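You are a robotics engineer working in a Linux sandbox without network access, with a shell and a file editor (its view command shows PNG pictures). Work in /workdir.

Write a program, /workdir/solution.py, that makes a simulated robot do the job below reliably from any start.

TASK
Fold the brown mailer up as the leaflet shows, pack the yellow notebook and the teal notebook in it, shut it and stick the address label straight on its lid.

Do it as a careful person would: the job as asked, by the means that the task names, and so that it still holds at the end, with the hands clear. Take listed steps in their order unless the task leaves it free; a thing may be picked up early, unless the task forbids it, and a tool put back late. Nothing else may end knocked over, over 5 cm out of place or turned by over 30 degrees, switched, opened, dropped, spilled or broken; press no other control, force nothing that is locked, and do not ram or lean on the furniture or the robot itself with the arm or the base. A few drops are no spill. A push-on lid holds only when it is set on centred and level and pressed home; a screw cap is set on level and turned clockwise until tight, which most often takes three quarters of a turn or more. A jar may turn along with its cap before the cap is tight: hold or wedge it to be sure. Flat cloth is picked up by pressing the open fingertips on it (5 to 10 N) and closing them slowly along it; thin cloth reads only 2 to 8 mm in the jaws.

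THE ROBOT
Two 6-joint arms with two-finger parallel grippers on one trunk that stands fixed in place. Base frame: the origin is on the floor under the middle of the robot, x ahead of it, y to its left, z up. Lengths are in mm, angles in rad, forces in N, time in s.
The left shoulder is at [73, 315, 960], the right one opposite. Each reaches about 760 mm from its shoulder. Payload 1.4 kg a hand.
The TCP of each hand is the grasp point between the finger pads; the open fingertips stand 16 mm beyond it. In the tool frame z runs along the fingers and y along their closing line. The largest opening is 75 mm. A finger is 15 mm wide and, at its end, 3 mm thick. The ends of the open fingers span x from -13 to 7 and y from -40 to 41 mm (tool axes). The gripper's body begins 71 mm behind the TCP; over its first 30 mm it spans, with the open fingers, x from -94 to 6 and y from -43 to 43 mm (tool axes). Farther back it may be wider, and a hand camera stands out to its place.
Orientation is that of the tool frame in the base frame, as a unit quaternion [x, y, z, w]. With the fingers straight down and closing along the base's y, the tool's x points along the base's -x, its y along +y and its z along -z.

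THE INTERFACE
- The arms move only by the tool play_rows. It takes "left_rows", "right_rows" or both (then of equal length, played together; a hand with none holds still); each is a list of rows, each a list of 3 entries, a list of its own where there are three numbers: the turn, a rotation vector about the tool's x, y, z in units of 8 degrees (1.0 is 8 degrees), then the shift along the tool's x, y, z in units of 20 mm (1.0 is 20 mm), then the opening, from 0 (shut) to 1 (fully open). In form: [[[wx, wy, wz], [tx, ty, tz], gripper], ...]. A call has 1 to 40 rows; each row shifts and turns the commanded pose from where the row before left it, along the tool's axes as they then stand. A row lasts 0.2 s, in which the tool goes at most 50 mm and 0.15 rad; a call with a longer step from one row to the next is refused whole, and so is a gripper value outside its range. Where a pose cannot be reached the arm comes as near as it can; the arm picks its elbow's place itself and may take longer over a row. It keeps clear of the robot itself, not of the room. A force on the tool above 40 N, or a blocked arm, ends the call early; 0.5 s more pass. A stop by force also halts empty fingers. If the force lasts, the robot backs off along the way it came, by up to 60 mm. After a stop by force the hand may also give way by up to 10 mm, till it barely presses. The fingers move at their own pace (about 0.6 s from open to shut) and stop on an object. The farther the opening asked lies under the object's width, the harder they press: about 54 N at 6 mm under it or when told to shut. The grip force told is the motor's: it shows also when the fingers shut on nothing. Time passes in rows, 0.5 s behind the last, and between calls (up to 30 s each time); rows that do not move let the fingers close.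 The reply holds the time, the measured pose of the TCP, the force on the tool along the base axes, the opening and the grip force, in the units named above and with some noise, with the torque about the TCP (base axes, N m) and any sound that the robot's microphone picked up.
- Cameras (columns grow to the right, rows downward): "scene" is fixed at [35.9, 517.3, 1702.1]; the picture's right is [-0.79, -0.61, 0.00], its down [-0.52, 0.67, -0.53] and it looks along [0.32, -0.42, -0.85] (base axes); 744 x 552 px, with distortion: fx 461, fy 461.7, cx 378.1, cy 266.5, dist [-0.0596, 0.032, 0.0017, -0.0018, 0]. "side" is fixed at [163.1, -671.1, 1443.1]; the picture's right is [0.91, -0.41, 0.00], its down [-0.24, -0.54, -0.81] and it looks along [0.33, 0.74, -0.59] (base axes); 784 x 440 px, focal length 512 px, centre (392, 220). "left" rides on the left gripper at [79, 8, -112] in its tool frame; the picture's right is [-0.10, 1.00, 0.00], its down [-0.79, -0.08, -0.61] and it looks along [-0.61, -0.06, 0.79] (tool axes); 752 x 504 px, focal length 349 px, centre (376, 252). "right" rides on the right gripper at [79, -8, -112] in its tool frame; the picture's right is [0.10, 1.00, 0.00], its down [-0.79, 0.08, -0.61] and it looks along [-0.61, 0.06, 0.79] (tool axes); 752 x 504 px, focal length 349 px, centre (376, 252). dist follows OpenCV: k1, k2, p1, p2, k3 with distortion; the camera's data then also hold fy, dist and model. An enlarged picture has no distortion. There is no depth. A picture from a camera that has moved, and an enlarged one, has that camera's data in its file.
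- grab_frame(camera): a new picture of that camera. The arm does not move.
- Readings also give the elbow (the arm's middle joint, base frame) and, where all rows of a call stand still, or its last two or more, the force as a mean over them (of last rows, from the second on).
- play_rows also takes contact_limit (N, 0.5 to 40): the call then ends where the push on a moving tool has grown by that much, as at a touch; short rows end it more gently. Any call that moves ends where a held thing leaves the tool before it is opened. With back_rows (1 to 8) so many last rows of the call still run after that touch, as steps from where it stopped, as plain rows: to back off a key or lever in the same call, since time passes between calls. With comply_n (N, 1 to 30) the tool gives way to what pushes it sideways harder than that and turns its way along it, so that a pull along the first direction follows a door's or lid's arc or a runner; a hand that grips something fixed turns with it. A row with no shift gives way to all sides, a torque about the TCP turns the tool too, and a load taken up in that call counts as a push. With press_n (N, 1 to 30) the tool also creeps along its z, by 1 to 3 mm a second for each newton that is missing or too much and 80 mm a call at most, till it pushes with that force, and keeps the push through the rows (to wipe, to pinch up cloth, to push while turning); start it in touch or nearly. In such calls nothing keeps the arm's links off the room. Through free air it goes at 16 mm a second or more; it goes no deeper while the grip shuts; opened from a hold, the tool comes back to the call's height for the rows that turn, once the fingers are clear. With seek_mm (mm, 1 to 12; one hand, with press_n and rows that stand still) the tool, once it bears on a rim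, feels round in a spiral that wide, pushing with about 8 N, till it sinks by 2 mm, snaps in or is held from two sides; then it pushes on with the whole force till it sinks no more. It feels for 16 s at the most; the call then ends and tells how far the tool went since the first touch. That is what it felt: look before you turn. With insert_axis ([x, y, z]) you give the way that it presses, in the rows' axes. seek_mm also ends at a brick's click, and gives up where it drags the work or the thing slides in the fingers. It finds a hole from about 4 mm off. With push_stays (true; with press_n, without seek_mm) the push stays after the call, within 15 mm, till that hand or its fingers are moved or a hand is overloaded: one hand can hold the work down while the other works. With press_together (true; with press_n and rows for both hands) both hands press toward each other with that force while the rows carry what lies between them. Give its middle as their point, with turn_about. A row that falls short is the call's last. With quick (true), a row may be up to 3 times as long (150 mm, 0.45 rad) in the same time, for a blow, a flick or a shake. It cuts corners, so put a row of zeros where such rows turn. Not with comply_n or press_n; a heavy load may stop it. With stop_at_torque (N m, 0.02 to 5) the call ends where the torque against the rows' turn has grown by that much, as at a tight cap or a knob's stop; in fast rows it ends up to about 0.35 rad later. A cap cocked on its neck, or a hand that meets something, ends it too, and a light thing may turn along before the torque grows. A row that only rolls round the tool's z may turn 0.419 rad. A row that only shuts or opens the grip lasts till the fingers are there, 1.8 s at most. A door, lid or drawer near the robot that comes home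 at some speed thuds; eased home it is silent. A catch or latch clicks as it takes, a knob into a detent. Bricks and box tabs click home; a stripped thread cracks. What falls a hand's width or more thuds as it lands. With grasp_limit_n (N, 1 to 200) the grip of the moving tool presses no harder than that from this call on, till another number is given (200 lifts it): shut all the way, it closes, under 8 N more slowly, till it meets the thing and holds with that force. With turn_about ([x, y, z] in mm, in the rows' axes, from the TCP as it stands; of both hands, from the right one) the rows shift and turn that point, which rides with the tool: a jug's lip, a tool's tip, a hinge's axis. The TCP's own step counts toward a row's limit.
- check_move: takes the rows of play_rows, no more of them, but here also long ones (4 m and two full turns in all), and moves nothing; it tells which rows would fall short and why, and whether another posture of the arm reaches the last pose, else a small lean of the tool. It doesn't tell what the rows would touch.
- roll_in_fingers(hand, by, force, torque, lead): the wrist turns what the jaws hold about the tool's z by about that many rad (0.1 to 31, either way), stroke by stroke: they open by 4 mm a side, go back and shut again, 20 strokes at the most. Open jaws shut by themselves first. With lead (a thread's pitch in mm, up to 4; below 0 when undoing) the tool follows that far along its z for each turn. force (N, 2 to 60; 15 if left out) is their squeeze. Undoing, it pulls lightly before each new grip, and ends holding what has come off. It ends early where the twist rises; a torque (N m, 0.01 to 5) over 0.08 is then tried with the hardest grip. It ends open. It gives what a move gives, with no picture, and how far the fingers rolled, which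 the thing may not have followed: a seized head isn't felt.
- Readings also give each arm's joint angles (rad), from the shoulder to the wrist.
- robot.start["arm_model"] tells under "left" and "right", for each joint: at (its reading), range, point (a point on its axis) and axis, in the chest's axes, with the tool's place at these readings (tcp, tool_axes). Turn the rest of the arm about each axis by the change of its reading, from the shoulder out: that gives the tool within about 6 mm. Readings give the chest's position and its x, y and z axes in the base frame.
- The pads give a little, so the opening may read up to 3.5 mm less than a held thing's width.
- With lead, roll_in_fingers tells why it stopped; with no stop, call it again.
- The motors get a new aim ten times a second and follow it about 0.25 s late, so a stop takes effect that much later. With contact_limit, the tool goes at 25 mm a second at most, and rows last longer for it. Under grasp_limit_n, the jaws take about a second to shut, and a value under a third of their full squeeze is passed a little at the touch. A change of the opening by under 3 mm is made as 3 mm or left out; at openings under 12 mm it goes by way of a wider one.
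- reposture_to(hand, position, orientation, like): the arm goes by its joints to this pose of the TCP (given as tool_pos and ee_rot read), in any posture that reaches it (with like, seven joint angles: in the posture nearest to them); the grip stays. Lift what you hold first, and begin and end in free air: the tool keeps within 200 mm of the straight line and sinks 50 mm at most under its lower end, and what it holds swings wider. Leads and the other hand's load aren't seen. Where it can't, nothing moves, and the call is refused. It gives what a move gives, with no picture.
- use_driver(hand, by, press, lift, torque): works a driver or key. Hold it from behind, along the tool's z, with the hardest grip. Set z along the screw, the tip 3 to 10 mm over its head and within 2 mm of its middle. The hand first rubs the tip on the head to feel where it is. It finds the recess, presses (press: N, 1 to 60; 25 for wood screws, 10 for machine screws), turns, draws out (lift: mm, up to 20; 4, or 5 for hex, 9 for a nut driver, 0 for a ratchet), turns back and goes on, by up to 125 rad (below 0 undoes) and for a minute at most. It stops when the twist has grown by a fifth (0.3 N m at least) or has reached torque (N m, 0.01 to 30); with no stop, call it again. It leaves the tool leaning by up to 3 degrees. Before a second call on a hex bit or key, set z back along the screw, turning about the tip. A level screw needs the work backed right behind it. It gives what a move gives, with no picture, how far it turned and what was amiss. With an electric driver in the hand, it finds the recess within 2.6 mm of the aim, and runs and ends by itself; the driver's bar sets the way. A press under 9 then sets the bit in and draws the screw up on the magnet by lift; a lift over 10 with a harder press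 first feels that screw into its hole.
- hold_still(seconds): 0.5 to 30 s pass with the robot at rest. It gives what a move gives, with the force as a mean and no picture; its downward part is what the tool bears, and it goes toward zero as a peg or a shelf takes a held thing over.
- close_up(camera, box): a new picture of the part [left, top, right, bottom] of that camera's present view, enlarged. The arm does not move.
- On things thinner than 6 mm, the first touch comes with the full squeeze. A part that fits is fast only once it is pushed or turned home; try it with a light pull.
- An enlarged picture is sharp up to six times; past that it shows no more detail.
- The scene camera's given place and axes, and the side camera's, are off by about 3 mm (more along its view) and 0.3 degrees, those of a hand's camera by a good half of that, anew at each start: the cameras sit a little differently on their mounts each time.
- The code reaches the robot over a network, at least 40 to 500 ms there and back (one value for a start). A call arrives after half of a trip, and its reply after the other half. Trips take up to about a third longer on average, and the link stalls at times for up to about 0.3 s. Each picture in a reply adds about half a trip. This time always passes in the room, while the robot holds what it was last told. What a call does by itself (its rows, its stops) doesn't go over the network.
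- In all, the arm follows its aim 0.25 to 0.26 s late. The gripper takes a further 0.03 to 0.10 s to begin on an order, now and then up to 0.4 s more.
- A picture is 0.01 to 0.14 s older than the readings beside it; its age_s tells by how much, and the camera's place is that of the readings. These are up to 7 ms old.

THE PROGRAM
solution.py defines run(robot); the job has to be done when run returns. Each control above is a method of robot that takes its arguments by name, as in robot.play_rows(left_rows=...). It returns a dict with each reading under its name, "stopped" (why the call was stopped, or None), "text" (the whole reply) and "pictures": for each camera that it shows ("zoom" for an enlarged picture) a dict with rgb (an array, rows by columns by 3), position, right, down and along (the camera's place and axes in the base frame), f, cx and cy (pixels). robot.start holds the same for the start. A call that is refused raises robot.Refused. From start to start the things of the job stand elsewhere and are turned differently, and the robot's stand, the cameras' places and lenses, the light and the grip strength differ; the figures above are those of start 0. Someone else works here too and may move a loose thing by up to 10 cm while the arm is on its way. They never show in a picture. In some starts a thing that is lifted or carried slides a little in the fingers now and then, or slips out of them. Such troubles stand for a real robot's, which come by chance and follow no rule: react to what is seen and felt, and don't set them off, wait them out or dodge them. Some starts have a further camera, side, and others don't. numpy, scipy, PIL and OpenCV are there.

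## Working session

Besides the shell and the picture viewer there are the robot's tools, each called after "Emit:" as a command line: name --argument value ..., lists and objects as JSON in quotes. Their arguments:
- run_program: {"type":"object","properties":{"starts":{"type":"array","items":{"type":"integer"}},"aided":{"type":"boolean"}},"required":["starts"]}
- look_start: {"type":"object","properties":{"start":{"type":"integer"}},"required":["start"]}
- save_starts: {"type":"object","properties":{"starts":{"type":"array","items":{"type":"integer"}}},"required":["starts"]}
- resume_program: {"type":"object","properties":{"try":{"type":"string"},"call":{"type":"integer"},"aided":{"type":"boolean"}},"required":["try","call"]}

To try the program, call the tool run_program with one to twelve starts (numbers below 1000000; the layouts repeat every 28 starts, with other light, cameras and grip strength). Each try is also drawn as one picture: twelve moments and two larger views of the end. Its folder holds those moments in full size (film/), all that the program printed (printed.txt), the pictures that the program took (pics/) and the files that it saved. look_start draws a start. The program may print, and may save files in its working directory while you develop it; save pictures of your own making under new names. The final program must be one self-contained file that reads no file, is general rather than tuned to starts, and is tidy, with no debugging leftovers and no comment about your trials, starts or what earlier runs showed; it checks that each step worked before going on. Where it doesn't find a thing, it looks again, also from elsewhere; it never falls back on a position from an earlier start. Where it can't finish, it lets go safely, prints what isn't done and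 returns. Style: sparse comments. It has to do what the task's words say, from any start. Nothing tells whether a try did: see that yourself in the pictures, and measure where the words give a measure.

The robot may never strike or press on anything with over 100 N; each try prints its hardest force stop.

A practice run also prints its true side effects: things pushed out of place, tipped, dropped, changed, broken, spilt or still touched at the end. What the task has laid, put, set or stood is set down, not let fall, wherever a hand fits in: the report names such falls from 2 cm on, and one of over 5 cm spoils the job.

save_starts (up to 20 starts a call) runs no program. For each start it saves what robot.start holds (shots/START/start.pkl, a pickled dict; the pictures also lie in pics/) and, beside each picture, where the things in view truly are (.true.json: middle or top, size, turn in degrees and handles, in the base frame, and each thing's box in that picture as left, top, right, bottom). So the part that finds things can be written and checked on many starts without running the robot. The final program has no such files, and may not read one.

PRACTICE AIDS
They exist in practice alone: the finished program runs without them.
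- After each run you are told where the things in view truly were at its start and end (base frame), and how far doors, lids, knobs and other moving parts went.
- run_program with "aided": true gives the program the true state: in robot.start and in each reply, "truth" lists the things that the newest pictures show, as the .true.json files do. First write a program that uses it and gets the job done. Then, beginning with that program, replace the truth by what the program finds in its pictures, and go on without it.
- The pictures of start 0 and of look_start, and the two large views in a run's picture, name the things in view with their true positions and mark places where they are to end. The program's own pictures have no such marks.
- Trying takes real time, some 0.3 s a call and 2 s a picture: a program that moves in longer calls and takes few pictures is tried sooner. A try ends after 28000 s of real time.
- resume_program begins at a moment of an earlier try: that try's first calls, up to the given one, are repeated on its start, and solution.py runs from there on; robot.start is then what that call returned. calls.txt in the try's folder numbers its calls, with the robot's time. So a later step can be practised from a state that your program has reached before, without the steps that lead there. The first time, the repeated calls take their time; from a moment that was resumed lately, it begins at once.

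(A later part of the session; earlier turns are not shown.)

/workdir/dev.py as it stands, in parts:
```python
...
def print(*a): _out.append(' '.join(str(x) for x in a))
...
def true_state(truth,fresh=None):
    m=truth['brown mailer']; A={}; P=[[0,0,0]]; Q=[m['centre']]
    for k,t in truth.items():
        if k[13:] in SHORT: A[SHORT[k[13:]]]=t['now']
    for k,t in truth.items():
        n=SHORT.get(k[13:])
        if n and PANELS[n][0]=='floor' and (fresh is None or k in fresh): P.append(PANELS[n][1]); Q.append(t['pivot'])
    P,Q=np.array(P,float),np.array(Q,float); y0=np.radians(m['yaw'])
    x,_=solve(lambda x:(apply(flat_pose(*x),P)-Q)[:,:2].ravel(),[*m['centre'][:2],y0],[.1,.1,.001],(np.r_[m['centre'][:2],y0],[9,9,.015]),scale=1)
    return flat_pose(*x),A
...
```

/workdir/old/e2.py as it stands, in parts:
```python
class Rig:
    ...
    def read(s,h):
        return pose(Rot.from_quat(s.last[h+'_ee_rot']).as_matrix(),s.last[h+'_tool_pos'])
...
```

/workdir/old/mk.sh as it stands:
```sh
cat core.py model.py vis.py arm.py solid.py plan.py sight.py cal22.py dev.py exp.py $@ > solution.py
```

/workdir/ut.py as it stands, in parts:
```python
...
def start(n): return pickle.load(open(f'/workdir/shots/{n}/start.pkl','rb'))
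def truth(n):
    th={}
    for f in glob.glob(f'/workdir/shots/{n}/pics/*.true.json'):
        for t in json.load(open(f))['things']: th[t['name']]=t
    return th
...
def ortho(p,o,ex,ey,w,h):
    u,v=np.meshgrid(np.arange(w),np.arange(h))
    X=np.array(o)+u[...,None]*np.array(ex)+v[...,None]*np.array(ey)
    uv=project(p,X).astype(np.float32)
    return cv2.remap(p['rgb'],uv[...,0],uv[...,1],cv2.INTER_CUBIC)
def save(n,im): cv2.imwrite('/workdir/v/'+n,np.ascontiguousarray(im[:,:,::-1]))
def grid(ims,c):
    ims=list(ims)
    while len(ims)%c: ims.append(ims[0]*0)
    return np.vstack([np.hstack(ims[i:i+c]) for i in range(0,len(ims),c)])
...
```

```bash
cd /workdir && cat vis.py solid.py plan.py sight.py
```

```text
def camera_pose(pic):
    U, _, V = np.linalg.svd(np.column_stack([pic['right'], pic['down'], pic['along']]))
    return pose(U @ V, pic['position'])


class View:
    """One picture with its camera; T is the camera's pose (right, down, along)."""

    def __init__(self, pic, gain=None):
        self.rgb = np.asarray(pic['rgb'], np.float32)
        self.T = camera_pose(pic)
        self.f = np.array([pic['f'], pic.get('fy') or pic['f']])
        self.c = np.array([pic['cx'], pic['cy']]) - 0.5
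        self.dist = pic.get('dist')
        self.h, self.w = self.rgb.shape[:2]
        self.gain = self.balance() if gain is None else gain
        self.rgb = self.rgb * self.gain.astype(np.float32)
        r, g, b = cv2.GaussianBlur(self.rgb, (0, 0), 0.7).transpose(2, 0, 1)
        self.warm, self.light = r - b, (r + g + b) / 3
        self.card = (r - b > 0.24 * r) & (r - b < 0.66 * r) & (g > 0.62 * r) & (g < 0.9 * r) & (r > 45)

    def balance(self):
        px = self.rgb[::4, ::4].reshape(-1, 3)
        hi, lo = px.max(1), px.min(1)
        grey = px[(hi - lo < 0.24 * hi) & (hi > 70) & (hi < 250)]
        if len(grey) < 200:
            return np.ones(3)
        grey = grey[grey[:, 1] >= np.percentile(grey[:, 1], 40)]
        return np.median(grey[:, 1:2] / grey, axis=0)

    def cover(self, parts, pad):
        """Where the solids show in the picture."""
        mask = np.zeros((self.h, self.w), np.uint8)
        for solid, T in parts:
            C = apply(inv(self.T) @ T, solid.points)
            C = C[C[:, 2] > 25]
            if len(C) > 2:
                cv2.fillConvexPoly(mask, cv2.convexHull(np.int32(C[:, :2] / C[:, 2:] * self.f + self.c)), 1)
        return cv2.dilate(mask, np.ones((2 * pad + 1, 2 * pad + 1))).astype(np.float32)

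    def project(self, P, T=None):
        T = self.T if T is None else T
        C = (np.asarray(P, float) - T[:3, 3]) @ T[:3, :3]
        xy = C[..., :2] / np.maximum(C[..., 2:], 1)
        if self.dist is not None:
            k1, k2, p1, p2, k3 = self.dist
            x, y = xy[..., 0], xy[..., 1]
            r2 = x * x + y * y
            g = 1 + k1 * r2 + k2 * r2 ** 2 + k3 * r2 ** 3
            xy = np.stack([x * g + 2 * p1 * x * y + p2 * (r2 + 2 * x * x), y * g + p1 * (r2 + 2 * y * y) + 2 * p2 * x * y], -1)
        return xy * self.f + self.c

    def inside(self, uv, pad=0):
        return (uv[..., 0] >= pad) & (uv[..., 0] < self.w - 1 - pad) & (uv[..., 1] >= pad) & (uv[..., 1] < self.h - 1 - pad)


def sample(image, uv, border=0):
    uv = np.clip(uv, -1e4, 1e4).astype(np.float32)
    flat = uv.reshape(-1, uv.shape[-2], 2) if uv.ndim > 2 else uv[None]
    out = cv2.remap(image.astype(np.float32), flat[..., 0], flat[..., 1], cv2.INTER_LINEAR, borderValue=(border,) * 4)
    return out.reshape(uv.shape[:-1] + image.shape[2:])


def nudge(T, d):
    """T turned by d[:3] (rad) and shifted by d[3:] (mm), both in its own axes."""
    return T @ pose(rot(d[:3]), d[3:])


def solve(residual, x, steps, prior=None, scale=1.0, rounds=3):
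    """Robust Gauss-Newton; prior is (mean, sigma). Returns the estimate and its information matrix."""
    x = np.array(x, float)
    mean, sigma = prior if prior is not None else (x.copy(), np.asarray(steps) * 1e4)
    for _ in range(rounds):
        r = residual(x)
        J = np.column_stack([(residual(x + e * s) - r) / s for e, s in zip(np.eye(len(x)), steps)])
        w = 1 / (1 + (r / scale) ** 2) ** 2 / scale ** 2
        H = J.T @ (J * w[:, None]) + np.diag(1 / np.asarray(sigma) ** 2)
        x -= np.linalg.solve(H, J.T @ (w * r) + (x - mean) / np.asarray(sigma) ** 2)
    return x, H


def _cut_edges(step=4.0):
    """Points on the cut edges of each panel, with the outward direction there."""
    out = {}
    for name, (_, _, _, poly) in PANELS.items():
        pts, nrm = [], []
        for a, b in zip(poly, np.roll(poly, -1, 0)):
            L = np.linalg.norm(b - a)
            n = np.cross((b - a) / L, Z)
            k = max(1, int(L / step))
            for p in a + (b - a) * (np.arange(k)[:, None] + 0.5) / k:
                probe = tuple((p + 0.6 * n)[:2])
                if all(cv2.pointPolygonTest(o[3][:, :2].astype(np.float32), probe, False) < 0 for o in PANELS.values()):
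                    pts.append(p)
                    nrm.append(n)
        out[name] = (np.reshape(pts, (-1, 3)), np.reshape(nrm, (-1, 3)))
    return out


CUT = _cut_edges()


def _flat_outline():
    P = np.vstack([c[0] for c in CUT.values()])
    N = np.vstack([c[1] for c in CUT.values()])
    ax, ay = np.abs(P[:, 0]), np.abs(P[:, 1])
    keep = ~((ax < 150) & (ay > 61) & (ay < 67)) & ~((ax > 198) & (np.abs(ay - 33) < 14))
    return P[keep] + 1.5 * Z, N[keep]


FLAT, FLAT_OUT = _flat_outline()


def find_edges(view, signal, uv, normal, reach, least):
    """Offsets along the normals (px) of the steepest fall of signal, and whether there is one."""
    t = np.arange(-reach - 1, reach + 1.1, 0.5 if reach < 8 else 1.0)
    line = uv[:, None] + t[None, :, None] * normal[:, None]
    v = sample(signal, line)
    fall = (v[:, :-2] - v[:, 2:]) / (t[2] - t[0])
    fall[(sample(view.hidden, line[:, 1:-1], 1) > 0.01)] = 0
    i = np.argmax(fall * (1 - 0.5 * (t[1:-1] / (reach + 1)) ** 2), 1).clip(1, fall.shape[1] - 2)
    k = np.arange(len(uv))
    a, b, c = fall[k, i - 1], fall[k, i], fall[k, i + 1]
    shift = np.clip((a - c) / np.minimum(a - 2 * b + c, -1e-6) / 2, -1, 1)
    return t[1:-1][i] + shift * (t[1] - t[0]), (b > least) & (a != 0) & (c != 0)


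class Solid:
    """A convex body: its faces, and points along its edges."""

    def __init__(self, corners, step=9.0):
        corners = np.asarray(corners, float)
        hull = ConvexHull(corners)
        self.corners = corners[hull.vertices]
        self.faces = np.unique(np.round(hull.equations, 4), axis=0)
        points = [self.corners]
        for i, (tri, near) in enumerate(zip(hull.simplices, hull.neighbors)):
            for k, j in enumerate(near):
                if j > i and hull.equations[i, :3] @ hull.equations[j, :3] < 0.999:
                    a, b = corners[np.delete(tri, k)]
                    points.append(np.linspace(a, b, int(np.linalg.norm(b - a) / step) + 2)[1:-1])
        self.points = np.vstack(points)
        self.centre = (corners.min(0) + corners.max(0)) / 2
        self.radius = np.linalg.norm(corners - self.centre, axis=1).max()

    def distance(self, P):
        return (P @ self.faces[:, :3].T + self.faces[:, 3]).max(-1)


def block(xs, ys, zs, step=14.0):
    return Solid([(x, y, z) for x in xs for y in ys for z in zs], step)


def drum(a, b, r):
    a, b = np.array(a, float), np.array(b, float)
    u = unit(np.cross(b - a, [0.3, 0.5, 0.8]))
    v = np.cross(unit(b - a), u)
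    return Solid([p + r * (u * np.cos(t) + v * np.sin(t)) for p in (a, b) for t in np.arange(10) * np.pi / 5], 25)


def _finger(s):
    cuts = [(16, -6, 3.0), (-12, -31, 6.5), (-45, -64, 20.5), (-56, -93, 23.5), (-70, -93, 23.5)]
    return [Solid([(x, s * y, z) for z, x0, t in pair for x in (x0, 6.5) for y in (0, t)], 5 + 3 * i)
            for i, pair in enumerate(zip(cuts, cuts[1:]))]


FINGERS = {s: _finger(s) for s in (1, -1)}
PALM = [block((-94, 6.5), (-43, 43), (-92, -64)), drum((-44, 0, -92), (-44, 0, -200), 31), block((-94, -70), (-15, 15), (-111, -92))]
CAMERA = {s: [block((70, 101), (8 * s - 13, 8 * s + 13), (-139, -106)), block((-16, 72), (8 * s - 6, 8 * s + 6), (-131, -119))] for s in (1, -1)}
WRIST = [drum((280, 0, 250), (358, 0, 250), 36), drum((265, -38, 324), (265, 38, 324), 36), block((265, 345), (-32, 32), (260, 345), 25)]
FOREARM = block((10, 250), (-32, 32), (285, 358), 25)
UPPER_ARM = [block((-15, 55), (-35, 35), (0, 264), 40), drum((20, -64, 264), (20, 64, 264), 58), drum((20, -55, 0), (20, 55, 0), 60)]


def hand_solids(arm, T, opening, q=None, whole=False):
    """The hand at true pose T, with its wrist and forearm, as (solid, pose) pairs."""
    parts = [(f, T @ pose(None, [0, s * 37.5 * opening, 0])) for s in (1, -1) for f in FINGERS[s]]
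    parts += [(p, T) for p in PALM + CAMERA[arm.s]]
    links = arm.links(arm.ik(T)[0] if q is None else q)
    at = pose(None, arm.base)
    parts += [(w, links[3] @ at) for w in WRIST] + [(FOREARM, links[2] @ at)]
    return parts + [(u, links[1] @ at) for u in UPPER_ARM if whole]


def gap(first, second, far=40.0):
    """About the least distance between two sets of (solid, pose); far if it is more than that."""
    if not first or not second:
        return far
    ca, cb = (np.array([T[:3, :3] @ s.centre + T[:3, 3] for s, T in parts]) for parts in (first, second))
    apart = np.linalg.norm(ca[:, None] - cb, axis=2) - np.add.outer([s.radius for s, _ in first], [s.radius for s, _ in second])
    for k in np.argsort(apart, axis=None):
        i, j = divmod(k, len(second))
        if apart[i, j] >= far:
            break
        (a, A), (b, B) = first[i], second[j]
        D = inv(B) @ A
        far = min(far, b.distance(apply(D, a.points)).min(), a.distance(apply(inv(D), b.points)).min())
    return far


def lowest(parts):
    return min((s.corners @ T[2, :3]).min() + T[2, 3] for s, T in parts)


CARD = {k: Solid([p + d * Z for p in v[3] for d in (-1.5, 1.5)], 6) for k, v in PANELS.items()}


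def card_solids(B, angles, skip=()):
    return [(CARD[k], T) for k, T in panel_poses(B, angles).items() if k not in skip]


STAND = [(block((-100, 160), (-420, 420), (833, 893), 30), np.eye(4))]


TABLE = 760.0
RANDOM = np.random.default_rng(1)


class Stuck(Exception):
    pass


def other(hand):
    return HANDS[hand == 'left']


def optimise(score, lo, hi, tries=120, enough=np.inf):
    """Random search for the best score within bounds."""
    lo, hi = np.array(lo, float), np.array(hi, float)
    best = (score((lo + hi) / 2), (lo + hi) / 2)
    for k in range(2 * tries):
        if best[0] >= enough:
            break
        if k < tries:
            x = lo + (hi - lo) * RANDOM.random(len(lo))
        else:
            x = np.clip(best[1] + (hi - lo) * RANDOM.normal(size=len(lo)) * 0.15 * (2.1 - k / tries), lo, hi)
        best = max(best, (score(x), x), key=lambda pair: pair[0])
    return best


class Mover(Rig):
    """A rig that knows what stands around it and finds free ways."""

    def __init__(self, robot):
        super().__init__(robot)
        self.things = {'stand': STAND}

    def body(self, hand, q=None, opening=None):
        arm = self[hand]
        q = arm.q if q is None else q
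        q = q + arm.sag(q)
        T = arm.true(q)
        return hand_solids(arm, T, arm.grip if opening is None else opening, q + arm.errors[:6], True) + [(s, T @ P) for s, P in arm.load]

    def around(self, hand, skip=()):
        return [part for name, parts in self.things.items() if name not in skip for part in parts] + self.body(other(hand))

    def room(self, hand, q, opening, around, far=30.0):
        parts = self.body(hand, q, opening)
        moving = parts[:17] + parts[20:]
        return min(gap(moving, around, far), gap(parts[:13], parts[17:20], far), lowest(moving) - TABLE)

    def way_to(self, hand, T, opening, margin=14.0):
        """Joint angles along a free way from here to T, or None."""
        arm, around = self[hand], self.around(hand)
        ends = [arm.q, arm.joints_for(T)]
        near = [min(margin, self.room(hand, q, opening, around) - 1) for q in ends]
        reach = np.array([450, 400, 300, 200, 180, 100])

        def free(a, b):
            n = int(np.abs(b - a) @ reach / 22) + 1
            for k in sorted(range(1, n + 1), key=lambda k: -(k & -k)):
                q = a + (b - a) * k / n
                need = min([margin] + [m + np.abs(q - e) @ reach / 12 for m, e in zip(near, ends)])
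                if self.room(hand, q, opening, around, margin) < need:
                    return False
            return True

        if free(*ends):
            return ends
        trees = [[[q]] for q in ends]
        for k in range(700):
            mine, theirs = trees[k % 2], trees[1 - k % 2]
            way = mine[RANDOM.integers(len(mine))]
            lift = pose(None, (RANDOM.normal(size=3) * 0.5 + Z) * RANDOM.uniform(20, 150))
            q = arm.ik(lift @ arm.fk(way[-1]))[0] + RANDOM.normal(size=6) * RANDOM.choice([0, 20, 60]) / reach
            q = np.clip(q + (ends[1 - k % 2] - q) * RANDOM.random(6) * (k % 3 == 2), arm.LO + 0.1, arm.HI - 0.1)
            if q[2] < 0.45 or abs(arm.fk(q)[1, 3]) > 500 or not free(way[-1], q):
                continue
            mine.append(way + [q])
            for rest in sorted(theirs, key=lambda w: np.abs(w[-1] - q) @ reach)[:3]:
                if free(q, rest[-1]):
                    way = (mine[-1] + rest[::-1])[::-1 if k % 2 else 1]
                    for i in range(len(way) - 2, 0, -1):
                        if free(way[i - 1], way[i + 1]):
                            del way[i]
                    return way

    def travel(self, hand, T, opening=None, rest=1, pace=1.0):
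        arm = self[hand]
        opening = arm.grip if opening is None else opening
        way = self.way_to(hand, T, max(opening, arm.grip)) or self.way_to(hand, T, opening, 6.0)
        if way is None:
            raise Stuck(f'the {hand} hand finds no free way')
        plan = []
        for a, b in zip(way, way[1:]):
            poses = [arm.fk(a + (b - a) * s) for s in np.linspace(0, 1, 9)]
            steps = [inv(A) @ B for A, B in zip(poses, poses[1:])]
            n = int(8 / pace * max(max(np.linalg.norm(D[:3, 3]) / 34, np.linalg.norm(rotvec(D[:3, :3])) / 0.12) for D in steps)) + 1
            plan += [(a + (b - a) * min(k / n, 1), opening, np.zeros(3)) for k in range(1, n + 2)]
        arm.goal = T
        return self.drive({hand: plan}, max(rest - 1, 0))

    def bodies(self, hand, station=None):
        """The arm as it truly stands at a station (or now), and as it is commanded there."""
        arm = self[hand]
        if station is None:
            return self.body(hand), hand_solids(arm, arm.cmd, arm.grip, whole=True)
        T, opening, push = station
        q = arm.joints_for(T)
        return self.body(hand, q, opening), hand_solids(arm, arm.command(q, push, 0), opening, whole=True)

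    def clearance(self, hand, station, mate, card, far=20.0):
        """The least of the room around the hand and its reach to spare (both about in mm)."""
        far = min(far, 100 * self[hand].slack(station[0]))
        if far < 0:
            return far - 30
        real, told = self.bodies(hand, station)
        things = [part for name, parts in self.things.items() if name != 'mailer' for part in parts]
        for first, second, spare in ((real[:17] + real[20:], things + mate[0], 0), (told[:19], mate[1][:19], 0), (told[:17], STAND, 0),
                                     (told[:13], told[17:20], 0), (real[:17], card, 12)):
            far = min(far, gap(first, second, max(far - spare, 1)) + spare)
        twist = np.linalg.norm(rotvec(real[8][1][:3, :3].T @ told[8][1][:3, :3]))
        return min(far, lowest(real[8:17]) - TABLE + 5, 200 * (0.42 - twist))

    def choose(self, hand, make, best, spread, least=6.0):
        """make(*numbers) gives (station, the other arm, card to keep clear of) for moments of a move; returns numbers near the best that leave room."""
        best, spread, top = np.array(best, float), np.array(spread, float), [-np.inf]

        def score(x):
            cost, room = 3 * np.linalg.norm((x - best) / np.maximum(spread, 1e-9)), 20
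            for moment in make(*x):
                room = min(room, self.clearance(hand, *moment, max(room, 1)))
                if room - cost < top[0]:
                    break
            top[0] = max(top[0], room - cost)
            return room - cost

        _, x = optimise(score, best - spread, best + spread, enough=17.5)
        room = min(self.clearance(hand, *moment) for moment in make(*x))
        print('choose', hand, x, round(room, 1))  #DEV
        if room < least:
            raise Stuck(f'there is no room for the {hand} hand')
        return x

    def park(self, hand):
        self.travel(hand, pose(aim([0.3, 0, -1], -X), [290, 370 * self[hand].s, 1010]))


def plane(z, x=(-100, 1100), y=(-700, 700), mm=4.0):
    xs, ys = np.meshgrid(np.arange(*x, mm), np.arange(*y, mm))
    return np.stack([xs, ys, np.full(xs.shape, z)], -1)


def flat_pose(x, y, yaw):
    return pose(rot(Z * yaw), [x, y, TABLE + 1.5])


def yaw_of(T):
    return np.arctan2(T[1, 0], T[0, 0])


def find_flat_blank(views):
    """Rough pose of the flat blank, and how well it matches (1 is a perfect match in one view)."""
    grid, n = plane(TABLE), 82
    seen = sum(sample(np.where(v.hidden > 0, 0, 2.0 * v.card - 1), v.project(grid)) for v in views)
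    best = (-np.inf, None)
    for yaw in np.radians(np.arange(0, 360, 3)):
        shape = np.zeros((2 * n + 1, 2 * n + 1), np.uint8)
        for *_, outline in PANELS.values():
            cv2.fillPoly(shape, [np.int32(((outline @ rot(Z * yaw).T)[:, :2] / 4 + n) * 16)], 1, shift=4)
        shape = 2 * shape.astype(np.float32) - cv2.dilate(shape, cv2.getStructuringElement(cv2.MORPH_ELLIPSE, (13, 13)))
        score = cv2.matchTemplate(seen, shape, cv2.TM_CCORR) / np.abs(shape).sum()
        i, j = np.unravel_index(score.argmax(), score.shape)
        if score[i, j] > best[0]:
            best = (score[i, j], flat_pose(*grid[i + n, j + n, :2], yaw))
    return best


def across(view, P, along, out, T=None):
    """Picture positions of edge points, with the edges' normals there that point to the side of out."""
    uv = view.project(P, T)
    t = view.project(P + along, T) - uv
    n = np.c_[t[:, 1], -t[:, 0]] / np.maximum(np.linalg.norm(t, axis=1, keepdims=True), 1e-6)
    return uv, n * np.where(((view.project(P + out, T) - uv) * n).sum(1, keepdims=True) < 0, -1, 1)


def match_outline(view, B, T, reach):
    """The flat blank's outline in a view: model points, where they show, and the normals."""
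    out = FLAT_OUT @ B[:3, :3].T
    uv, n = across(view, apply(B, FLAT), np.cross(Z, out), out, T)
    shift, ok = find_edges(view, view.warm, uv, n, reach, 5 if view.f[0] < 600 else 3)
    ok &= view.inside(uv, 3)
    return FLAT[ok], (uv + shift[:, None] * n)[ok], n[ok]


def align(view, B, reaches):
    """Matches the outline while the camera is let go where the picture says."""
    T = view.T
    for reach in reaches:
        P, seen, n = match = match_outline(view, B, T, reach)
        if len(P) < 30:
            return None
        miss = lambda d: ((view.project(apply(B, P), nudge(T, d)) - seen) * n).sum(1)
        d, _ = solve(miss, np.zeros(6), [1e-4] * 3 + [0.05] * 3, (np.zeros(6), [0.03] * 3 + [6] * 3), max(reach / 2, 1))
        good = (np.abs(miss(d)) < 1.2).sum()
        T = nudge(T, d)
    return match if good > max(60, 0.7 * len(P)) else None


class Eyes:
    """Takes pictures with true camera poses, and learns those poses from the flat blank."""

    def __init__(self, rig):
        self.rig, self.robot = rig, rig.robot
        self.fixed = {c: View(p) for c, p in rig.robot.start['pictures'].items() if c not in HANDS}
        self.offsets = {c: np.eye(4) for c in self.fixed}

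    def shoot(self, camera, around=None, size=260.0):
        """A new view; of a fixed camera enlarged about a point, if one is given."""
        rig = self.rig
        if around is not None and camera in self.fixed:
            whole = self.fixed[camera]
            T = self.offsets[camera] @ whole.T
            half = max(size * whole.f[0] / np.linalg.norm(around - T[:3, 3]), 45) * np.array([1, 0.8])
            uv = np.clip(whole.project(around, T), half, [whole.w, whole.h] - half)
            box = np.clip(np.r_[uv - half, uv + half], 0, [whole.w, whole.h] * 2)
            view = View(self.robot.close_up(camera=camera, box=[int(v) for v in box])['pictures']['zoom'], whole.gain)
        else:
            view = View(self.robot.grab_frame(camera=camera)['pictures'][camera])
        view.camera, view.told = camera, view.T
        if camera in HANDS:
            view.q = rig[camera].loaded()
        self.place(view)
        view.parts = [part for h in HANDS for part in rig.body(h, opening=rig[h].width / 75)[:9 if h == camera else None]]
        view.hidden = view.cover(view.parts, 4)
        return view

    def place(self, view):
        view.T = self.rig[view.camera].camera(view.q) if view.camera in HANDS else self.offsets[view.camera] @ view.told

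    def look_pose(self, hand, target, direction, distance, turn):
        """The tool pose from which the free part of the hand's picture shows the target."""
        R = aim(direction, [np.cos(turn), np.sin(turn), 0]) @ rot(Y * 0.33)
        return pose(R, target - unit(direction) * distance - R @ self.rig[hand].mount[:3, 3])

    def tour(self, hand, target, count):
        """Poses that show the target from postures as different as can be."""
        rig, arm, found = self.rig, self.rig[hand], []
        around = rig.around(hand)
        for _ in range(3000):
            way = np.r_[RANDOM.uniform(-0.9, 0.9, 2), -1]
            T = self.look_pose(hand, target + RANDOM.uniform(-40, 40, 3) * [1, 1, 0], way, RANDOM.uniform(270, 400), RANDOM.uniform(0, 2 * np.pi))
            if len(found) < 70 and arm.slack(T) > 0.15 and rig.room(hand, arm.joints_for(T), 0, around) >= 25:
                found.append((arm.joints_for(T), T))
        chosen = [(arm.q, None)]
        for _ in range(min(count, len(found))):
            chosen.append(max(found, key=lambda f: min(np.linalg.norm((f[0] - c[0]) * [2, 2, 2, 1, 1, 0.7]) for c in chosen)))
        order, left = chosen[:1], chosen[1:]
        while left:
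            order.append(left.pop(int(np.argmin([np.abs(c[0] - order[-1][0]).sum() for c in left]))))
        return [T for _, T in order[1:]]

    def fit_arm(self, hand, B, matches):
        arm = self.rig[hand]
        miss = lambda e: np.concatenate([((v.project(apply(B, P), arm.camera(v.q, e)) - seen) * n).sum(1) for v, (P, seen, n) in matches])
        for scale in (30, 6, 2):
            arm.errors, _ = solve(miss, arm.errors, arm.SIGMA * 1e-3, (np.zeros(18), arm.SIGMA), scale)

    def fit_all(self, B, matches):
        """Both arms' errors, the fixed cameras and the blank's pose together."""
        rig, cameras = self.rig, list(self.fixed)

        def unpack(x):
            moves = {c: nudge(self.fixed[c].T, x[39 + 6 * i:45 + 6 * i]) @ inv(self.fixed[c].T) for i, c in enumerate(cameras)}
            return flat_pose(*x[36:39]), dict(zip(HANDS, (x[:18], x[18:36]))), moves

        def miss(x):
            B, errors, moves = unpack(x)
            at = lambda v: rig[v.camera].camera(v.q, errors[v.camera]) if v.camera in HANDS else moves[v.camera] @ v.told
            return np.concatenate([((v.project(apply(B, P), at(v)) - seen) * n).sum(1) for v, (P, seen, n) in matches])

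        sigma = np.r_[Arm.SIGMA, Arm.SIGMA, 100, 100, 1, ([0.006] * 3 + [3, 3, 6]) * len(cameras)]
        mean = np.r_[np.zeros(36), B[:2, 3], yaw_of(B), np.zeros(6 * len(cameras))]
        x = np.r_[rig['left'].errors, rig['right'].errors, mean[36:]]
        for scale in (12, 3):
            x, _ = solve(miss, x, sigma * 1e-3, (mean, sigma), scale)
        B, errors, self.offsets = unpack(x)
        for h in HANDS:
            rig[h].errors, rig[h].goal = errors[h], None
        return B, np.median(np.abs(miss(x)))

    def calibrate(self):
        """Returns the blank's pose and the views taken."""
        rig = self.rig
        rig.things['unseen'] = [(block((200, 900), (-600, 600), (700, 865), 40), np.eye(4)), (block((620, 900), (-600, 600), (700, 1020), 40), np.eye(4))]
        for h in HANDS:
            rig.park(h)
        views = [self.shoot(c) for c in (*self.fixed, *HANDS)]
        score, B = find_flat_blank(views)
        if score < 0.5:
            raise Stuck('the flat mailer is not in sight')
        middle, matches = apply(B, [0, 50, 0]), []
        for c in self.fixed:
            views.append(self.shoot(c, middle, 310))
            matches.append((views[-1], align(views[-1], B, (24, 16, 10, 6, 4, 3))))
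        for h in HANDS:
            mine = []
            for T in self.tour(h, middle, 9):
                rig.travel(h, T, 0, rest=3)
                views.append(self.shoot(h))
                match = align(views[-1], B, (40, 30, 20, 12, 8, 5, 3, 2)[2 * (len(mine) > 2):])
                if match:
                    mine.append((views[-1], match))
                    self.fit_arm(h, B, mine)
                print('cal', h, match and len(match[0]))  #DEV
            if len(mine) < 4:
                raise Stuck(f'the {h} camera does not show the mailer well enough')
            matches += mine
            rig.park(h)
        B, miss = self.fit_all(B, [m for m in matches if m[1]])
        for view in views:
            self.place(view)
        B, miss = self.fit_all(B, [(v, match_outline(v, B, v.T, 3)) for v in views])
        print('cal', B[:2, 3], np.degrees(yaw_of(B)), miss)  #DEV
        for view in views:
            self.place(view)
        del rig.things['unseen']
        return B, views
```

```bash
cd /workdir && cat off.py mk.py n.sh show.py ut.py draw.py; ls runs | tail -8; ls runs/$(ls runs | tail -1)
```

```text
"""off.py steps.py [run# [start] ck#] : dry run from a checkpoint"""
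import sys,os,pickle,glob,json,mk,builtins
ck=mk.find(sys.argv[2:]) if __name__=='__main__' else None
from draw import *
exec(mk.source(sys.argv[1] if __name__=='__main__' else 'st.py',ck)); print=builtins.print
FAKE=globals().get('FAKE',[])
Arm.bent=lambda a:a.goal if a.goal is not None else a.true()
class Fake:
    Refused=Exception
    def __init__(s,start): s.start=start; s.r=dict(start,stopped=None,text=''); s.r.pop('truth',None); s.T={}
    def play_rows(s,**k):
        r=s.r=dict(s.r)
        for h in HANDS:
            T=s.T.setdefault(h,Chain(h).fk(np.delete(r[h+'_joint angles'],2)))
            for w,t,g in k.get(h+'_rows',[]):
                if np.linalg.norm(t)*20>50.01 or np.linalg.norm(w)*np.radians(8)>.1501: print('  !! ROW TOO LONG',h)
                T=T@pose(rot(np.radians(8)*np.array(w)),20*np.array(t)); r[h+'_gripper_width']=75*g
            s.T[h]=T; r[h+'_joint angles']=np.insert(PL[h][0] if h in PL else Chain(h).ik(T)[0],2,0)
        r['t']+=.7+.2*len(k.get('left_rows') or k.get('right_rows')); return r
    def hold_still(s,**k): return s.r
PL={}; CM={}; WORST={}; BAD={}; FILM=[]
_drive=Rig.drive
def drive(rig,plans,*a,**k):
    for h in HANDS: PL.setdefault(h,(rig[h].q,rig[h].grip))
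    for i in range(len(next(iter(plans.values())))):
        for h in plans: PL[h]=plans[h][i][:2]
        S={h:rig.body(h,*PL[h]) for h in HANDS}
        for h in plans: CM[h]=rig[h].command(plans[h][i][0],plans[h][i][2],0)
        C={h:hand_solids(rig[h],CM.get(h,rig[h].cmd),PL[h][1],whole=True) for h in HANDS}
        v={'hands':(gap(S['left'],S['right']),10),'cmd hands':(gap(C['left'],C['right']),5),'cmd stand':(min(gap(C[h][:17],STAND) for h in plans),5),'cmd margin':(min(100*rig[h].margin(CM[h]) for h in plans),2)}
        for h in plans:
            v.update({f'{h} {n}':(gap(S[h][:17],p),10) for n,p in rig.things.items() if n!='mailer'})
            v.update({h+' table':(lowest(S[h])-760,-.5),h+' slack':(100*rig[h].slack(rig[h].true(PL[h][0]+rig[h].sag(PL[h][0]))),8)})
        for n,(x,lim) in v.items():
            if x<lim:
                if x<WORST.get(n,99): BAD[n]=(S,rig.things.get('mailer',[]))
                WORST[n]=round(float(min(x,WORST.get(n,99))),1)
    return _drive(rig,plans,*a,**k)
Rig.drive=drive
def note(s,tag,*h):
    if WORST: print(tag,'!!',WORST); WORST.clear()
    if tag!='end': FILM.append((tag,{h:s.rig.body(h) for h in HANDS},s.rig.things['mailer'],s.B))
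def shot(tag,S,M,B,view): return draw([(S['left'][:17]+S['left'][20:],(200,120,90)),(S['right'][:17]+S['right'][20:],(110,190,110)),(M,(110,160,215))],B,view,title=tag)
Dev.now=lambda s:s.angles; Dev.note=note; Dev.snap=lambda *a,**k:None; Dev.look=Dev.fake_look=lambda s,*a,**k:(s.angles.update(FAKE.pop(0) if FAKE else {}),s.update())
def revive(ck):
    d=os.path.dirname(ck); n=int(ck[:-4].split('_')[-1]); L=pickle.load(open(d+'/log.pkl','rb'))
    robot=Log(Fake(L[0][2])); job,_,robot.truth,done=thaw(open(ck,'rb').read(),robot); robot.r.__init__(job.rig.reply); PL.clear(); CM.clear()
    robot.r.T={h:job.rig[h].cmd for h in HANDS}
    return job,done
if __name__=='__main__':
    job,done=revive(ck)
    for step in STEPS[STEPS.index(done[-1])+1:]:
        t=time.time(); eval('job.'+step+('' if '(' in step else '()')); job.note('end'); print('==',step,f"{time.time()-t:.1f}s cpu, t={job.rig.reply['t']:.0f}")
    V=eval(os.environ.get('V','[(-60,25),(0,0),(-90,89)]'))
    if 'F' in os.environ: sheet([shot(*f,v) for f in eval('FILM['+os.environ['F']+']') for v in V],max(3,len(V)) if len(V)>1 else 4)
    elif BAD: sheet([shot(n,*b,job.B,v) for n,b in list(BAD.items())[:3] for v in V])
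"""mk.py steps.py [run# [start] ck#]  -> solution.py"""
import sys,glob,base64
SRC='core model vis arm solid plan sight job'.split()
def source(steps,ck=None):
    st=base64.b64encode(open(ck,'rb').read()).decode() if ck else ''
    return ''.join(open(f'/workdir/{f}.py').read() for f in SRC+['dev'])+open(steps).read()+f'\nSTATE={st!r}\n'
def find(args):
    if not args: return None
    run=f'runs/{int(args[0]):03d}_'+(f'start{args[1]}' if len(args)>2 else '*')
    return glob.glob(f'{run}/ck_{args[-1]}_*.pkl')[0]
if __name__=='__main__':
    ck=find(sys.argv[2:]); open('solution.py','w').write(source(sys.argv[1],ck))
    if ck: print('try',ck.split('/')[1],'call',ck[:-4].split('_')[-1])
cat $(ls -d /workdir/runs/* | tail -1)/notes.txt
import sys,glob,cv2,numpy as np
from ut import grid
run=sorted(glob.glob('/workdir/runs/%s*'%(sys.argv[1] if sys.argv[1]!='l' else '')))[-1]
fs=[f for f in sorted(glob.glob(run+'/pics/*.png')) if '/000_' not in f]
if len(sys.argv)>2: fs=eval('fs['+sys.argv[2]+']') if ':' in sys.argv[2] else [fs[int(i)] for i in sys.argv[2].split(',')]
c=int(sys.argv[3]) if len(sys.argv)>3 else 3
W=int(sys.argv[4]) if len(sys.argv)>4 else 560
ims=[]
for f in fs:
    im=cv2.imread(f); im=(255*(im/255)**.75).astype(np.uint8); k=min(W/im.shape[1],W*.74/im.shape[0]); im=cv2.resize(im,None,fx=k,fy=k,interpolation=cv2.INTER_AREA)
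    o=np.zeros((int(W*.74)+1,W+1,3),np.uint8); o[:im.shape[0],:im.shape[1]]=im; cv2.putText(o,f.split('/')[-1][:-4],(5,18),0,.6,(0,0,255),2); ims.append(o)
cv2.imwrite('/workdir/v/a.jpg',grid(ims,c)); print(run,len(fs))
import json,glob,pickle,numpy as np,cv2
np.set_printoptions(precision=1,suppress=True,linewidth=200)
def loadpic(path):
    p=json.load(open(path[:-4]+'.json'))
    p={k:(np.array(v,float) if isinstance(v,list) else v) for k,v in p.items()}
    p['rgb']=cv2.imread(path)[:,:,::-1].copy()
    return p
def start(n): return pickle.load(open(f'/workdir/shots/{n}/start.pkl','rb'))
def truth(n):
    th={}
    for f in glob.glob(f'/workdir/shots/{n}/pics/*.true.json'):
        for t in json.load(open(f))['things']: th[t['name']]=t
    return th
def project(p,X):
    X=np.asarray(X,float)-p['position']
    z=X@p['along']; x=X@p['right']/z; y=X@p['down']/z
    if 'dist' in p:
        k1,k2,p1,p2,k3=p['dist']; r2=x*x+y*y; g=1+k1*r2+k2*r2*r2+k3*r2**3
        x,y=x*g+2*p1*x*y+p2*(r2+2*x*x), y*g+p1*(r2+2*y*y)+2*p2*x*y
    uv=np.stack([p['f']*x+p['cx'],p.get('fy',p['f'])*y+p['cy']],-1)
    uv[z<=0]=-1e4
    return uv
def ortho(p,o,ex,ey,w,h):
    u,v=np.meshgrid(np.arange(w),np.arange(h))
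    X=np.array(o)+u[...,None]*np.array(ex)+v[...,None]*np.array(ey)
    uv=project(p,X).astype(np.float32)
    return cv2.remap(p['rgb'],uv[...,0],uv[...,1],cv2.INTER_CUBIC)
def save(n,im): cv2.imwrite('/workdir/v/'+n,np.ascontiguousarray(im[:,:,::-1]))
def grid(ims,c):
    ims=list(ims)
    while len(ims)%c: ims.append(ims[0]*0)
    return np.vstack([np.hstack(ims[i:i+c]) for i in range(0,len(ims),c)])
def plot(xs,ys,cols=None,title='',size=(330,250),line=False):
    im=np.full((size[1],size[0],3),255,np.uint8); xs=np.asarray(xs,float); ys=np.asarray(ys,float)
    x0,x1,y0,y1=xs.min(),xs.max()+1e-9,ys.min(),ys.max()+1e-9
    pts=np.c_[45+(xs-x0)/(x1-x0)*(size[0]-55),size[1]-25-(ys-y0)/(y1-y0)*(size[1]-50)].astype(int)
    for i,p in enumerate(pts): cv2.circle(im,p,3,(0,0,0) if cols is None else ((255,0,0) if cols[i]>0 else (0,0,255)),-1)
    if line: cv2.polylines(im,[pts],False,(100,100,100))
    for t,p in ((title,(60,14)),('%.2f'%y1,(0,28)),('%.2f'%y0,(0,size[1]-22)),('%.2f'%x0,(40,size[1]-5)),('%.2f'%x1,(size[0]-45,size[1]-5))): cv2.putText(im,t,p,0,.45,(0,0,0))
    return im
import numpy as np,cv2
from scipy.spatial import ConvexHull
def draw(groups,B,view=(-60,30),size=420,span=520,centre=(0,20,70),title=''):
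    """groups: [(parts,colour)], seen in frame B from bearing/elevation"""
    a,e=np.radians(view); d=np.array([np.cos(a)*np.cos(e),np.sin(a)*np.cos(e),np.sin(e)]); r=np.array([-np.sin(a),np.cos(a),0]); u=np.cross(d,r)
    M=np.array([r,-u,d]); k=size/span; im=np.full((size,size,3),245,np.uint8); zb=np.full((size,size),-1e9); Bi=np.linalg.inv(B)
    for parts,col in groups:
        for s,T in parts:
            D=Bi@T; P=(s.corners@D[:3,:3].T+D[:3,3]-centre)@M.T; h=ConvexHull(P)
            for tri,eq in zip(h.simplices,h.equations):
                if eq[2]<=1e-3: continue
                q=P[tri,:2]*k+size/2; x0,y0=np.clip(q.min(0).astype(int)-1,0,size); x1,y1=np.clip(q.max(0).astype(int)+2,0,size)
                if x1<=x0 or y1<=y0: continue
                m=np.zeros((y1-y0,x1-x0),np.uint8); cv2.fillConvexPoly(m,np.int32((q-[x0,y0])*16),1,shift=4); yy,xx=np.nonzero(m); yy+=y0; xx+=x0
                z=np.minimum(-(eq[0]*(xx-size/2)/k+eq[1]*(yy-size/2)/k+eq[3])/eq[2],P[tri,2].max()); ok=z>zb[yy,xx]
                zb[yy[ok],xx[ok]]=z[ok]; im[yy[ok],xx[ok]]=np.array(col)*(.62+.38*eq[:3]@[-.35,-.6,.72])
    cv2.putText(im,title,(4,14),0,.5,(0,0,0)); return im
def sheet(ims,c=3,name='v/a.jpg'):
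    ims=list(ims)
    while len(ims)%c: ims.append(ims[0]*0+255)
    cv2.imwrite('/workdir/'+name,np.vstack([np.hstack(ims[i:i+c]) for i in range(0,len(ims),c)]))
031_start15
032_start15
033_start15
034_start15
035_start15
036_start15
037_start15
038_start15
calls.txt
ck_3_69.pkl
ck_4_72.pkl
ck_5_95.pkl
film
film.png
log.pkl
notes.txt
pics
printed.txt
shots.pkl
solution.py
```

```bash
cd /workdir
cat runs/038_start15/notes.txt; python show.py 38 -4: 2 700; ls start0/pics
```

```text
== pry_front
choose right [55. 28.] 20.0
shut #53 t=109 B=(395.6,-34.3,-105.9)  |r e=[ 2.6 -1.4  0.5] F=[ -0.3  -2.4 -28. ] w=69
21.2
  [54] stopped in r .. ol passed its limit at 40 N (the readings are from after the stop); the commanded pose is now the measured one
pried #54 t=111 B=(396.2,-34.6,-105.7) front=10 |r e=None F=[ 0.1  0.  -0.2] w=62
0.0
off #55 t=114 B=(397.6,-34.3,-105.9) 
shut #57 t=122 B=(395.6,-33.9,-106.0)  |r e=[-3.5 -3.3 -0.7] F=[ -0.3  -2.4 -26.7] w=64
22.3
pried #58 t=125 B=(396.7,-33.9,-106.1) front=48 |r e=[-7.  -1.8 -2.5] F=[ -0.6  -3.3 -24.1] w=54
5.2
off #59 t=128 B=(397.6,-34.3,-105.9) front=20
shut #61 t=137 B=(394.7,-33.5,-106.0)  |r e=[-5.5 -2.8 -0.2] F=[ -0.1  -2.3 -27.7] w=63
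18.6
pried #62 t=140 B=(395.6,-33.5,-105.9) front=59 |r e=[-8.  -0.6 -2.8] F=[ -0.6  -3.3 -23.8] w=52
0.1
off #63 t=143 B=(396.6,-34.1,-106.0) front=26
shut #65 t=148 B=(392.7,-32.9,-106.1) front=40 |r e=[-6.  -0.6 -0.4] F=[ -0.1  -2.4 -28.9] w=54
8.4
pried #66 t=151 B=(392.7,-32.9,-106.1) front=69 |r e=[-8.9  2.5 -3.1] F=[ -0.5  -3.8 -24.5] w=52
0.0
off #67 t=155 B=(393.4,-33.0,-106.1) front=32
done 59s #69 t=157 B=(393.4,-33.0,-106.1) 
== look
done 2s #72 t=159 B=(393.4,-33.0,-106.1) 
== fold_front
choose right [-20.2  20.9 222.9  18.7 -39.1] 20.0
touch #77 t=176 B=(393.4,-33.0,-106.1) front=27 |l e=[-0.6 -2.8 -0.7] F=[ 0.2  4.2 -2.9] w=0 |r e=[-2.2 -0.2 -4.6] F=[  0.5  -4.1 -27.8] w=0
sweep 48 lag -29 rho 39/38 R 6.0 #78 t=177 B=(393.4,-33.0,-106.1) front=72
sweep 93 lag 10 rho 35/37 R 3.8 #79 t=179 B=(393.4,-33.0,-106.1) front=82
sweep 99 lag 9 rho 34/37 R 4.5 #80 t=180 B=(393.4,-33.0,-106.1) front=90
sweep 107 lag 6 rho 34/36 R 5.2 #81 t=181 B=(393.4,-33.0,-106.1) front=100
sweep 117 lag 3 rho 34/36 R 5.6 #82 t=181 B=(393.4,-33.0,-106.1) front=112
sweep 129 lag 2 rho 34/36 R 5.9 #83 t=182 B=(393.4,-33.0,-106.1) front=128
sweep 144 lag 8 rho 35/36 R 6.0 #84 t=184 B=(393.4,-33.0,-106.1) fearR=-3 fearL=-3 front=136
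sweep 152 lag 12 rho 35/36 R 6.5 #85 t=184 B=(393.4,-33.0,-106.1) fearR=-12 fearL=-12 front=141
sweep 156 lag 12 rho 35/36 R 7.4 #86 t=185 B=(393.4,-33.0,-106.1) fearR=-22 fearL=-22 front=145
sweep 160 lag 14 rho 36/36 R 8.3 #87 t=186 B=(393.4,-33.0,-106.1) fearR=-30 fearL=-30 front=148
sweep 161 lag 14 rho 36/36 R 9.3 #88 t=187 B=(393.4,-33.0,-106.1) fearR=-38 fearL=-38 front=150
sweep 163 lag 11 rho 36/36 R 10.3 #89 t=188 B=(393.4,-33.0,-106.1) fearR=-60 fearL=-60 front=156
sweep 168 lag 12 rho 36/36 R 11.0 #90 t=189 B=(393.4,-33.0,-106.1) fearR=-75 fearL=-75 front=160
done 41s #95 t=196 B=(393.4,-32.9,-106.1) fearR=-36 fearL=-36 front=88
000_left.json
000_left.png
000_right.json
000_right.png
000_scene.json
000_scene.png
000_side.json
000_side.pngTraceback (most recent call last):
  File "/workdir/show.py", line 3, in <module>
    run=sorted(glob.glob('/workdir/runs/%s*'%(sys.argv[1] if sys.argv[1]!='l' else '')))[-1]
        ~~~~~~~~~~~~~~~~~~~~~~~~~~~~~~~~~~~~~~~~~~~~~~~~~~~~~~~~~~~~~~~~~~~~~~~~~~~~~~~~^^^^
IndexError: list index out of range
```

View /workdir/v/a.jpg

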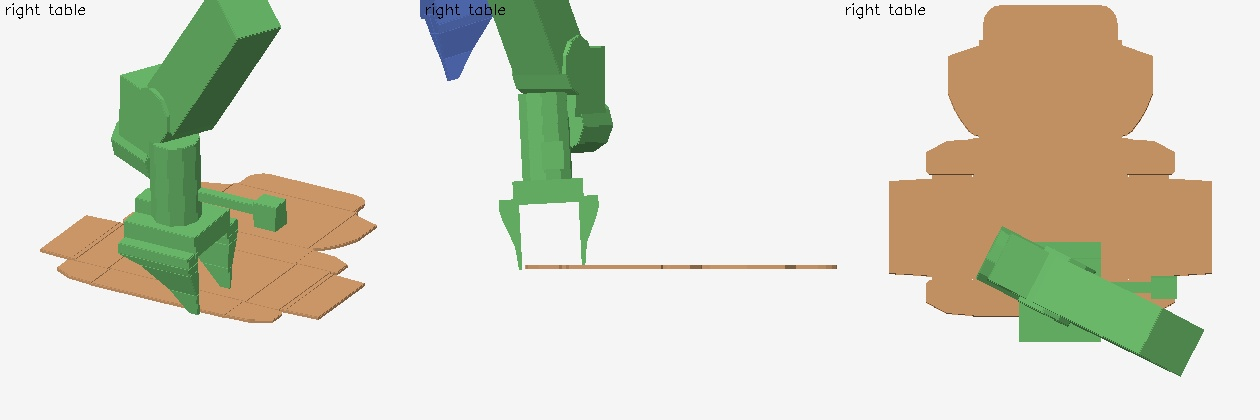

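```bash
cd /workdir && python show.py 038 -2: 2 760
```

```text
/workdir/runs/038_start15 2
```

View /workdir/v/a.jpg

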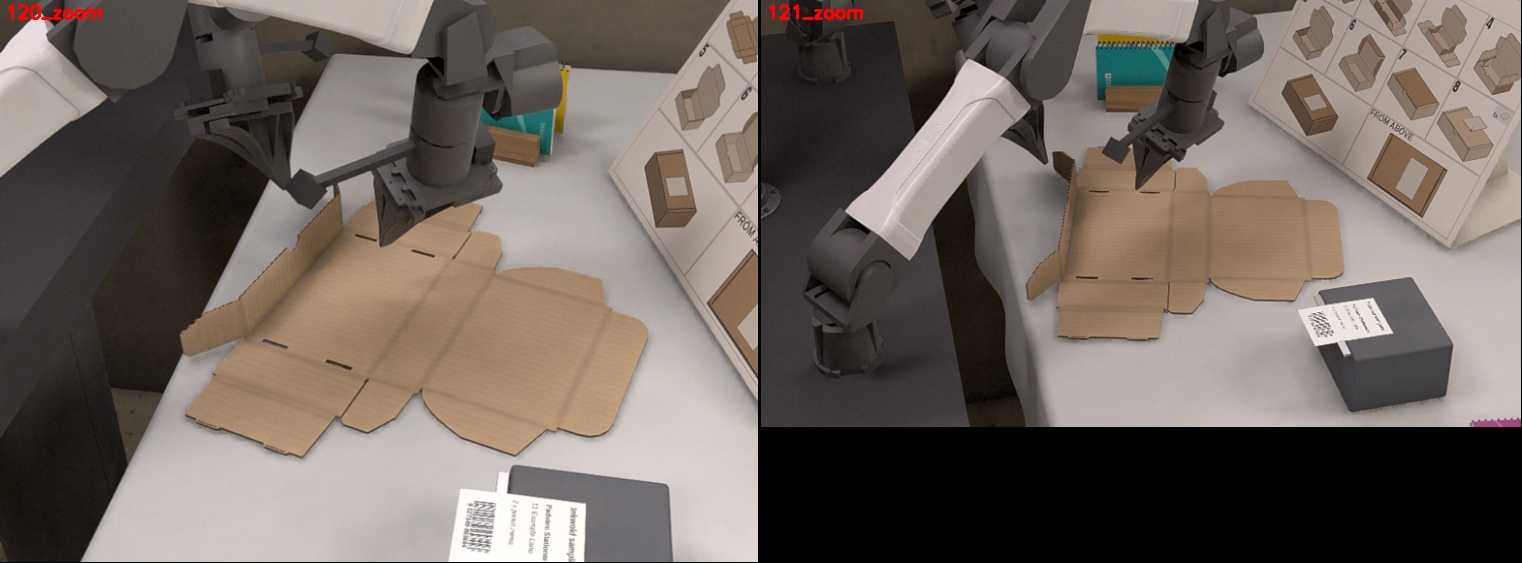

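```bash
cd /workdir
cat > q.py <<'E'
from ut import *
exec(open('core.py').read()+open('model.py').read())
t=truth(19)
for k,v in t.items():
    if not k.startswith('brown mailer '): print(k,{a:b for a,b in v.items() if a not in('name','box')})
ims=[]
for n in range(28):
    s=start(n); p=s['pictures']['scene']; p={k:(np.array(v) if isinstance(v,list) else v) for k,v in p.items()}
    im=ortho(p,[900,600,760],[0,-4,0],[-4,0,0],300,190).copy()
    cv2.putText(im,str(n),(3,16),0,.6,(255,0,0),2)
    for x in (300,400,500): cv2.line(im,(140,(900-x)//4),(160,(900-x)//4),(0,0,255))
    cv2.line(im,(150,90),(150,160),(0,0,255))
    ims.append(im)
save('a.jpg',grid(ims,5))
E
python q.py
```

```text
brown mailer {'centre': [400.0, 119.0, 761.0], 'size': [196.0, 125.0, 3.0], 'yaw': 163.0, 'tilt': 0, 'foot_top_z': [760.0, 763.0]}
yellow notebook {'centre': [401.0, 386.0, 815.0], 'size': [94.0, 146.0, 7.0], 'yaw': 180.0, 'tilt': 90, 'foot_top_z': [768.0, 862.0]}
teal notebook {'centre': [405.0, 330.0, 815.0], 'size': [94.0, 146.0, 7.0], 'yaw': 180.0, 'tilt': 90, 'foot_top_z': [768.0, 862.0]}
address label {'centre': [278.0, -277.0, 835.0], 'size': [60.0, 85.0, 0.0], 'yaw': -113.0, 'tilt': 0, 'foot_top_z': [834.0, 836.0]}
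sample holder {'centre': [403.0, 358.0, 776.0], 'size': [104.0, 120.0, 33.0], 'yaw': -85.0, 'tilt': 0, 'foot_top_z': [760.0, 793.0]}
```

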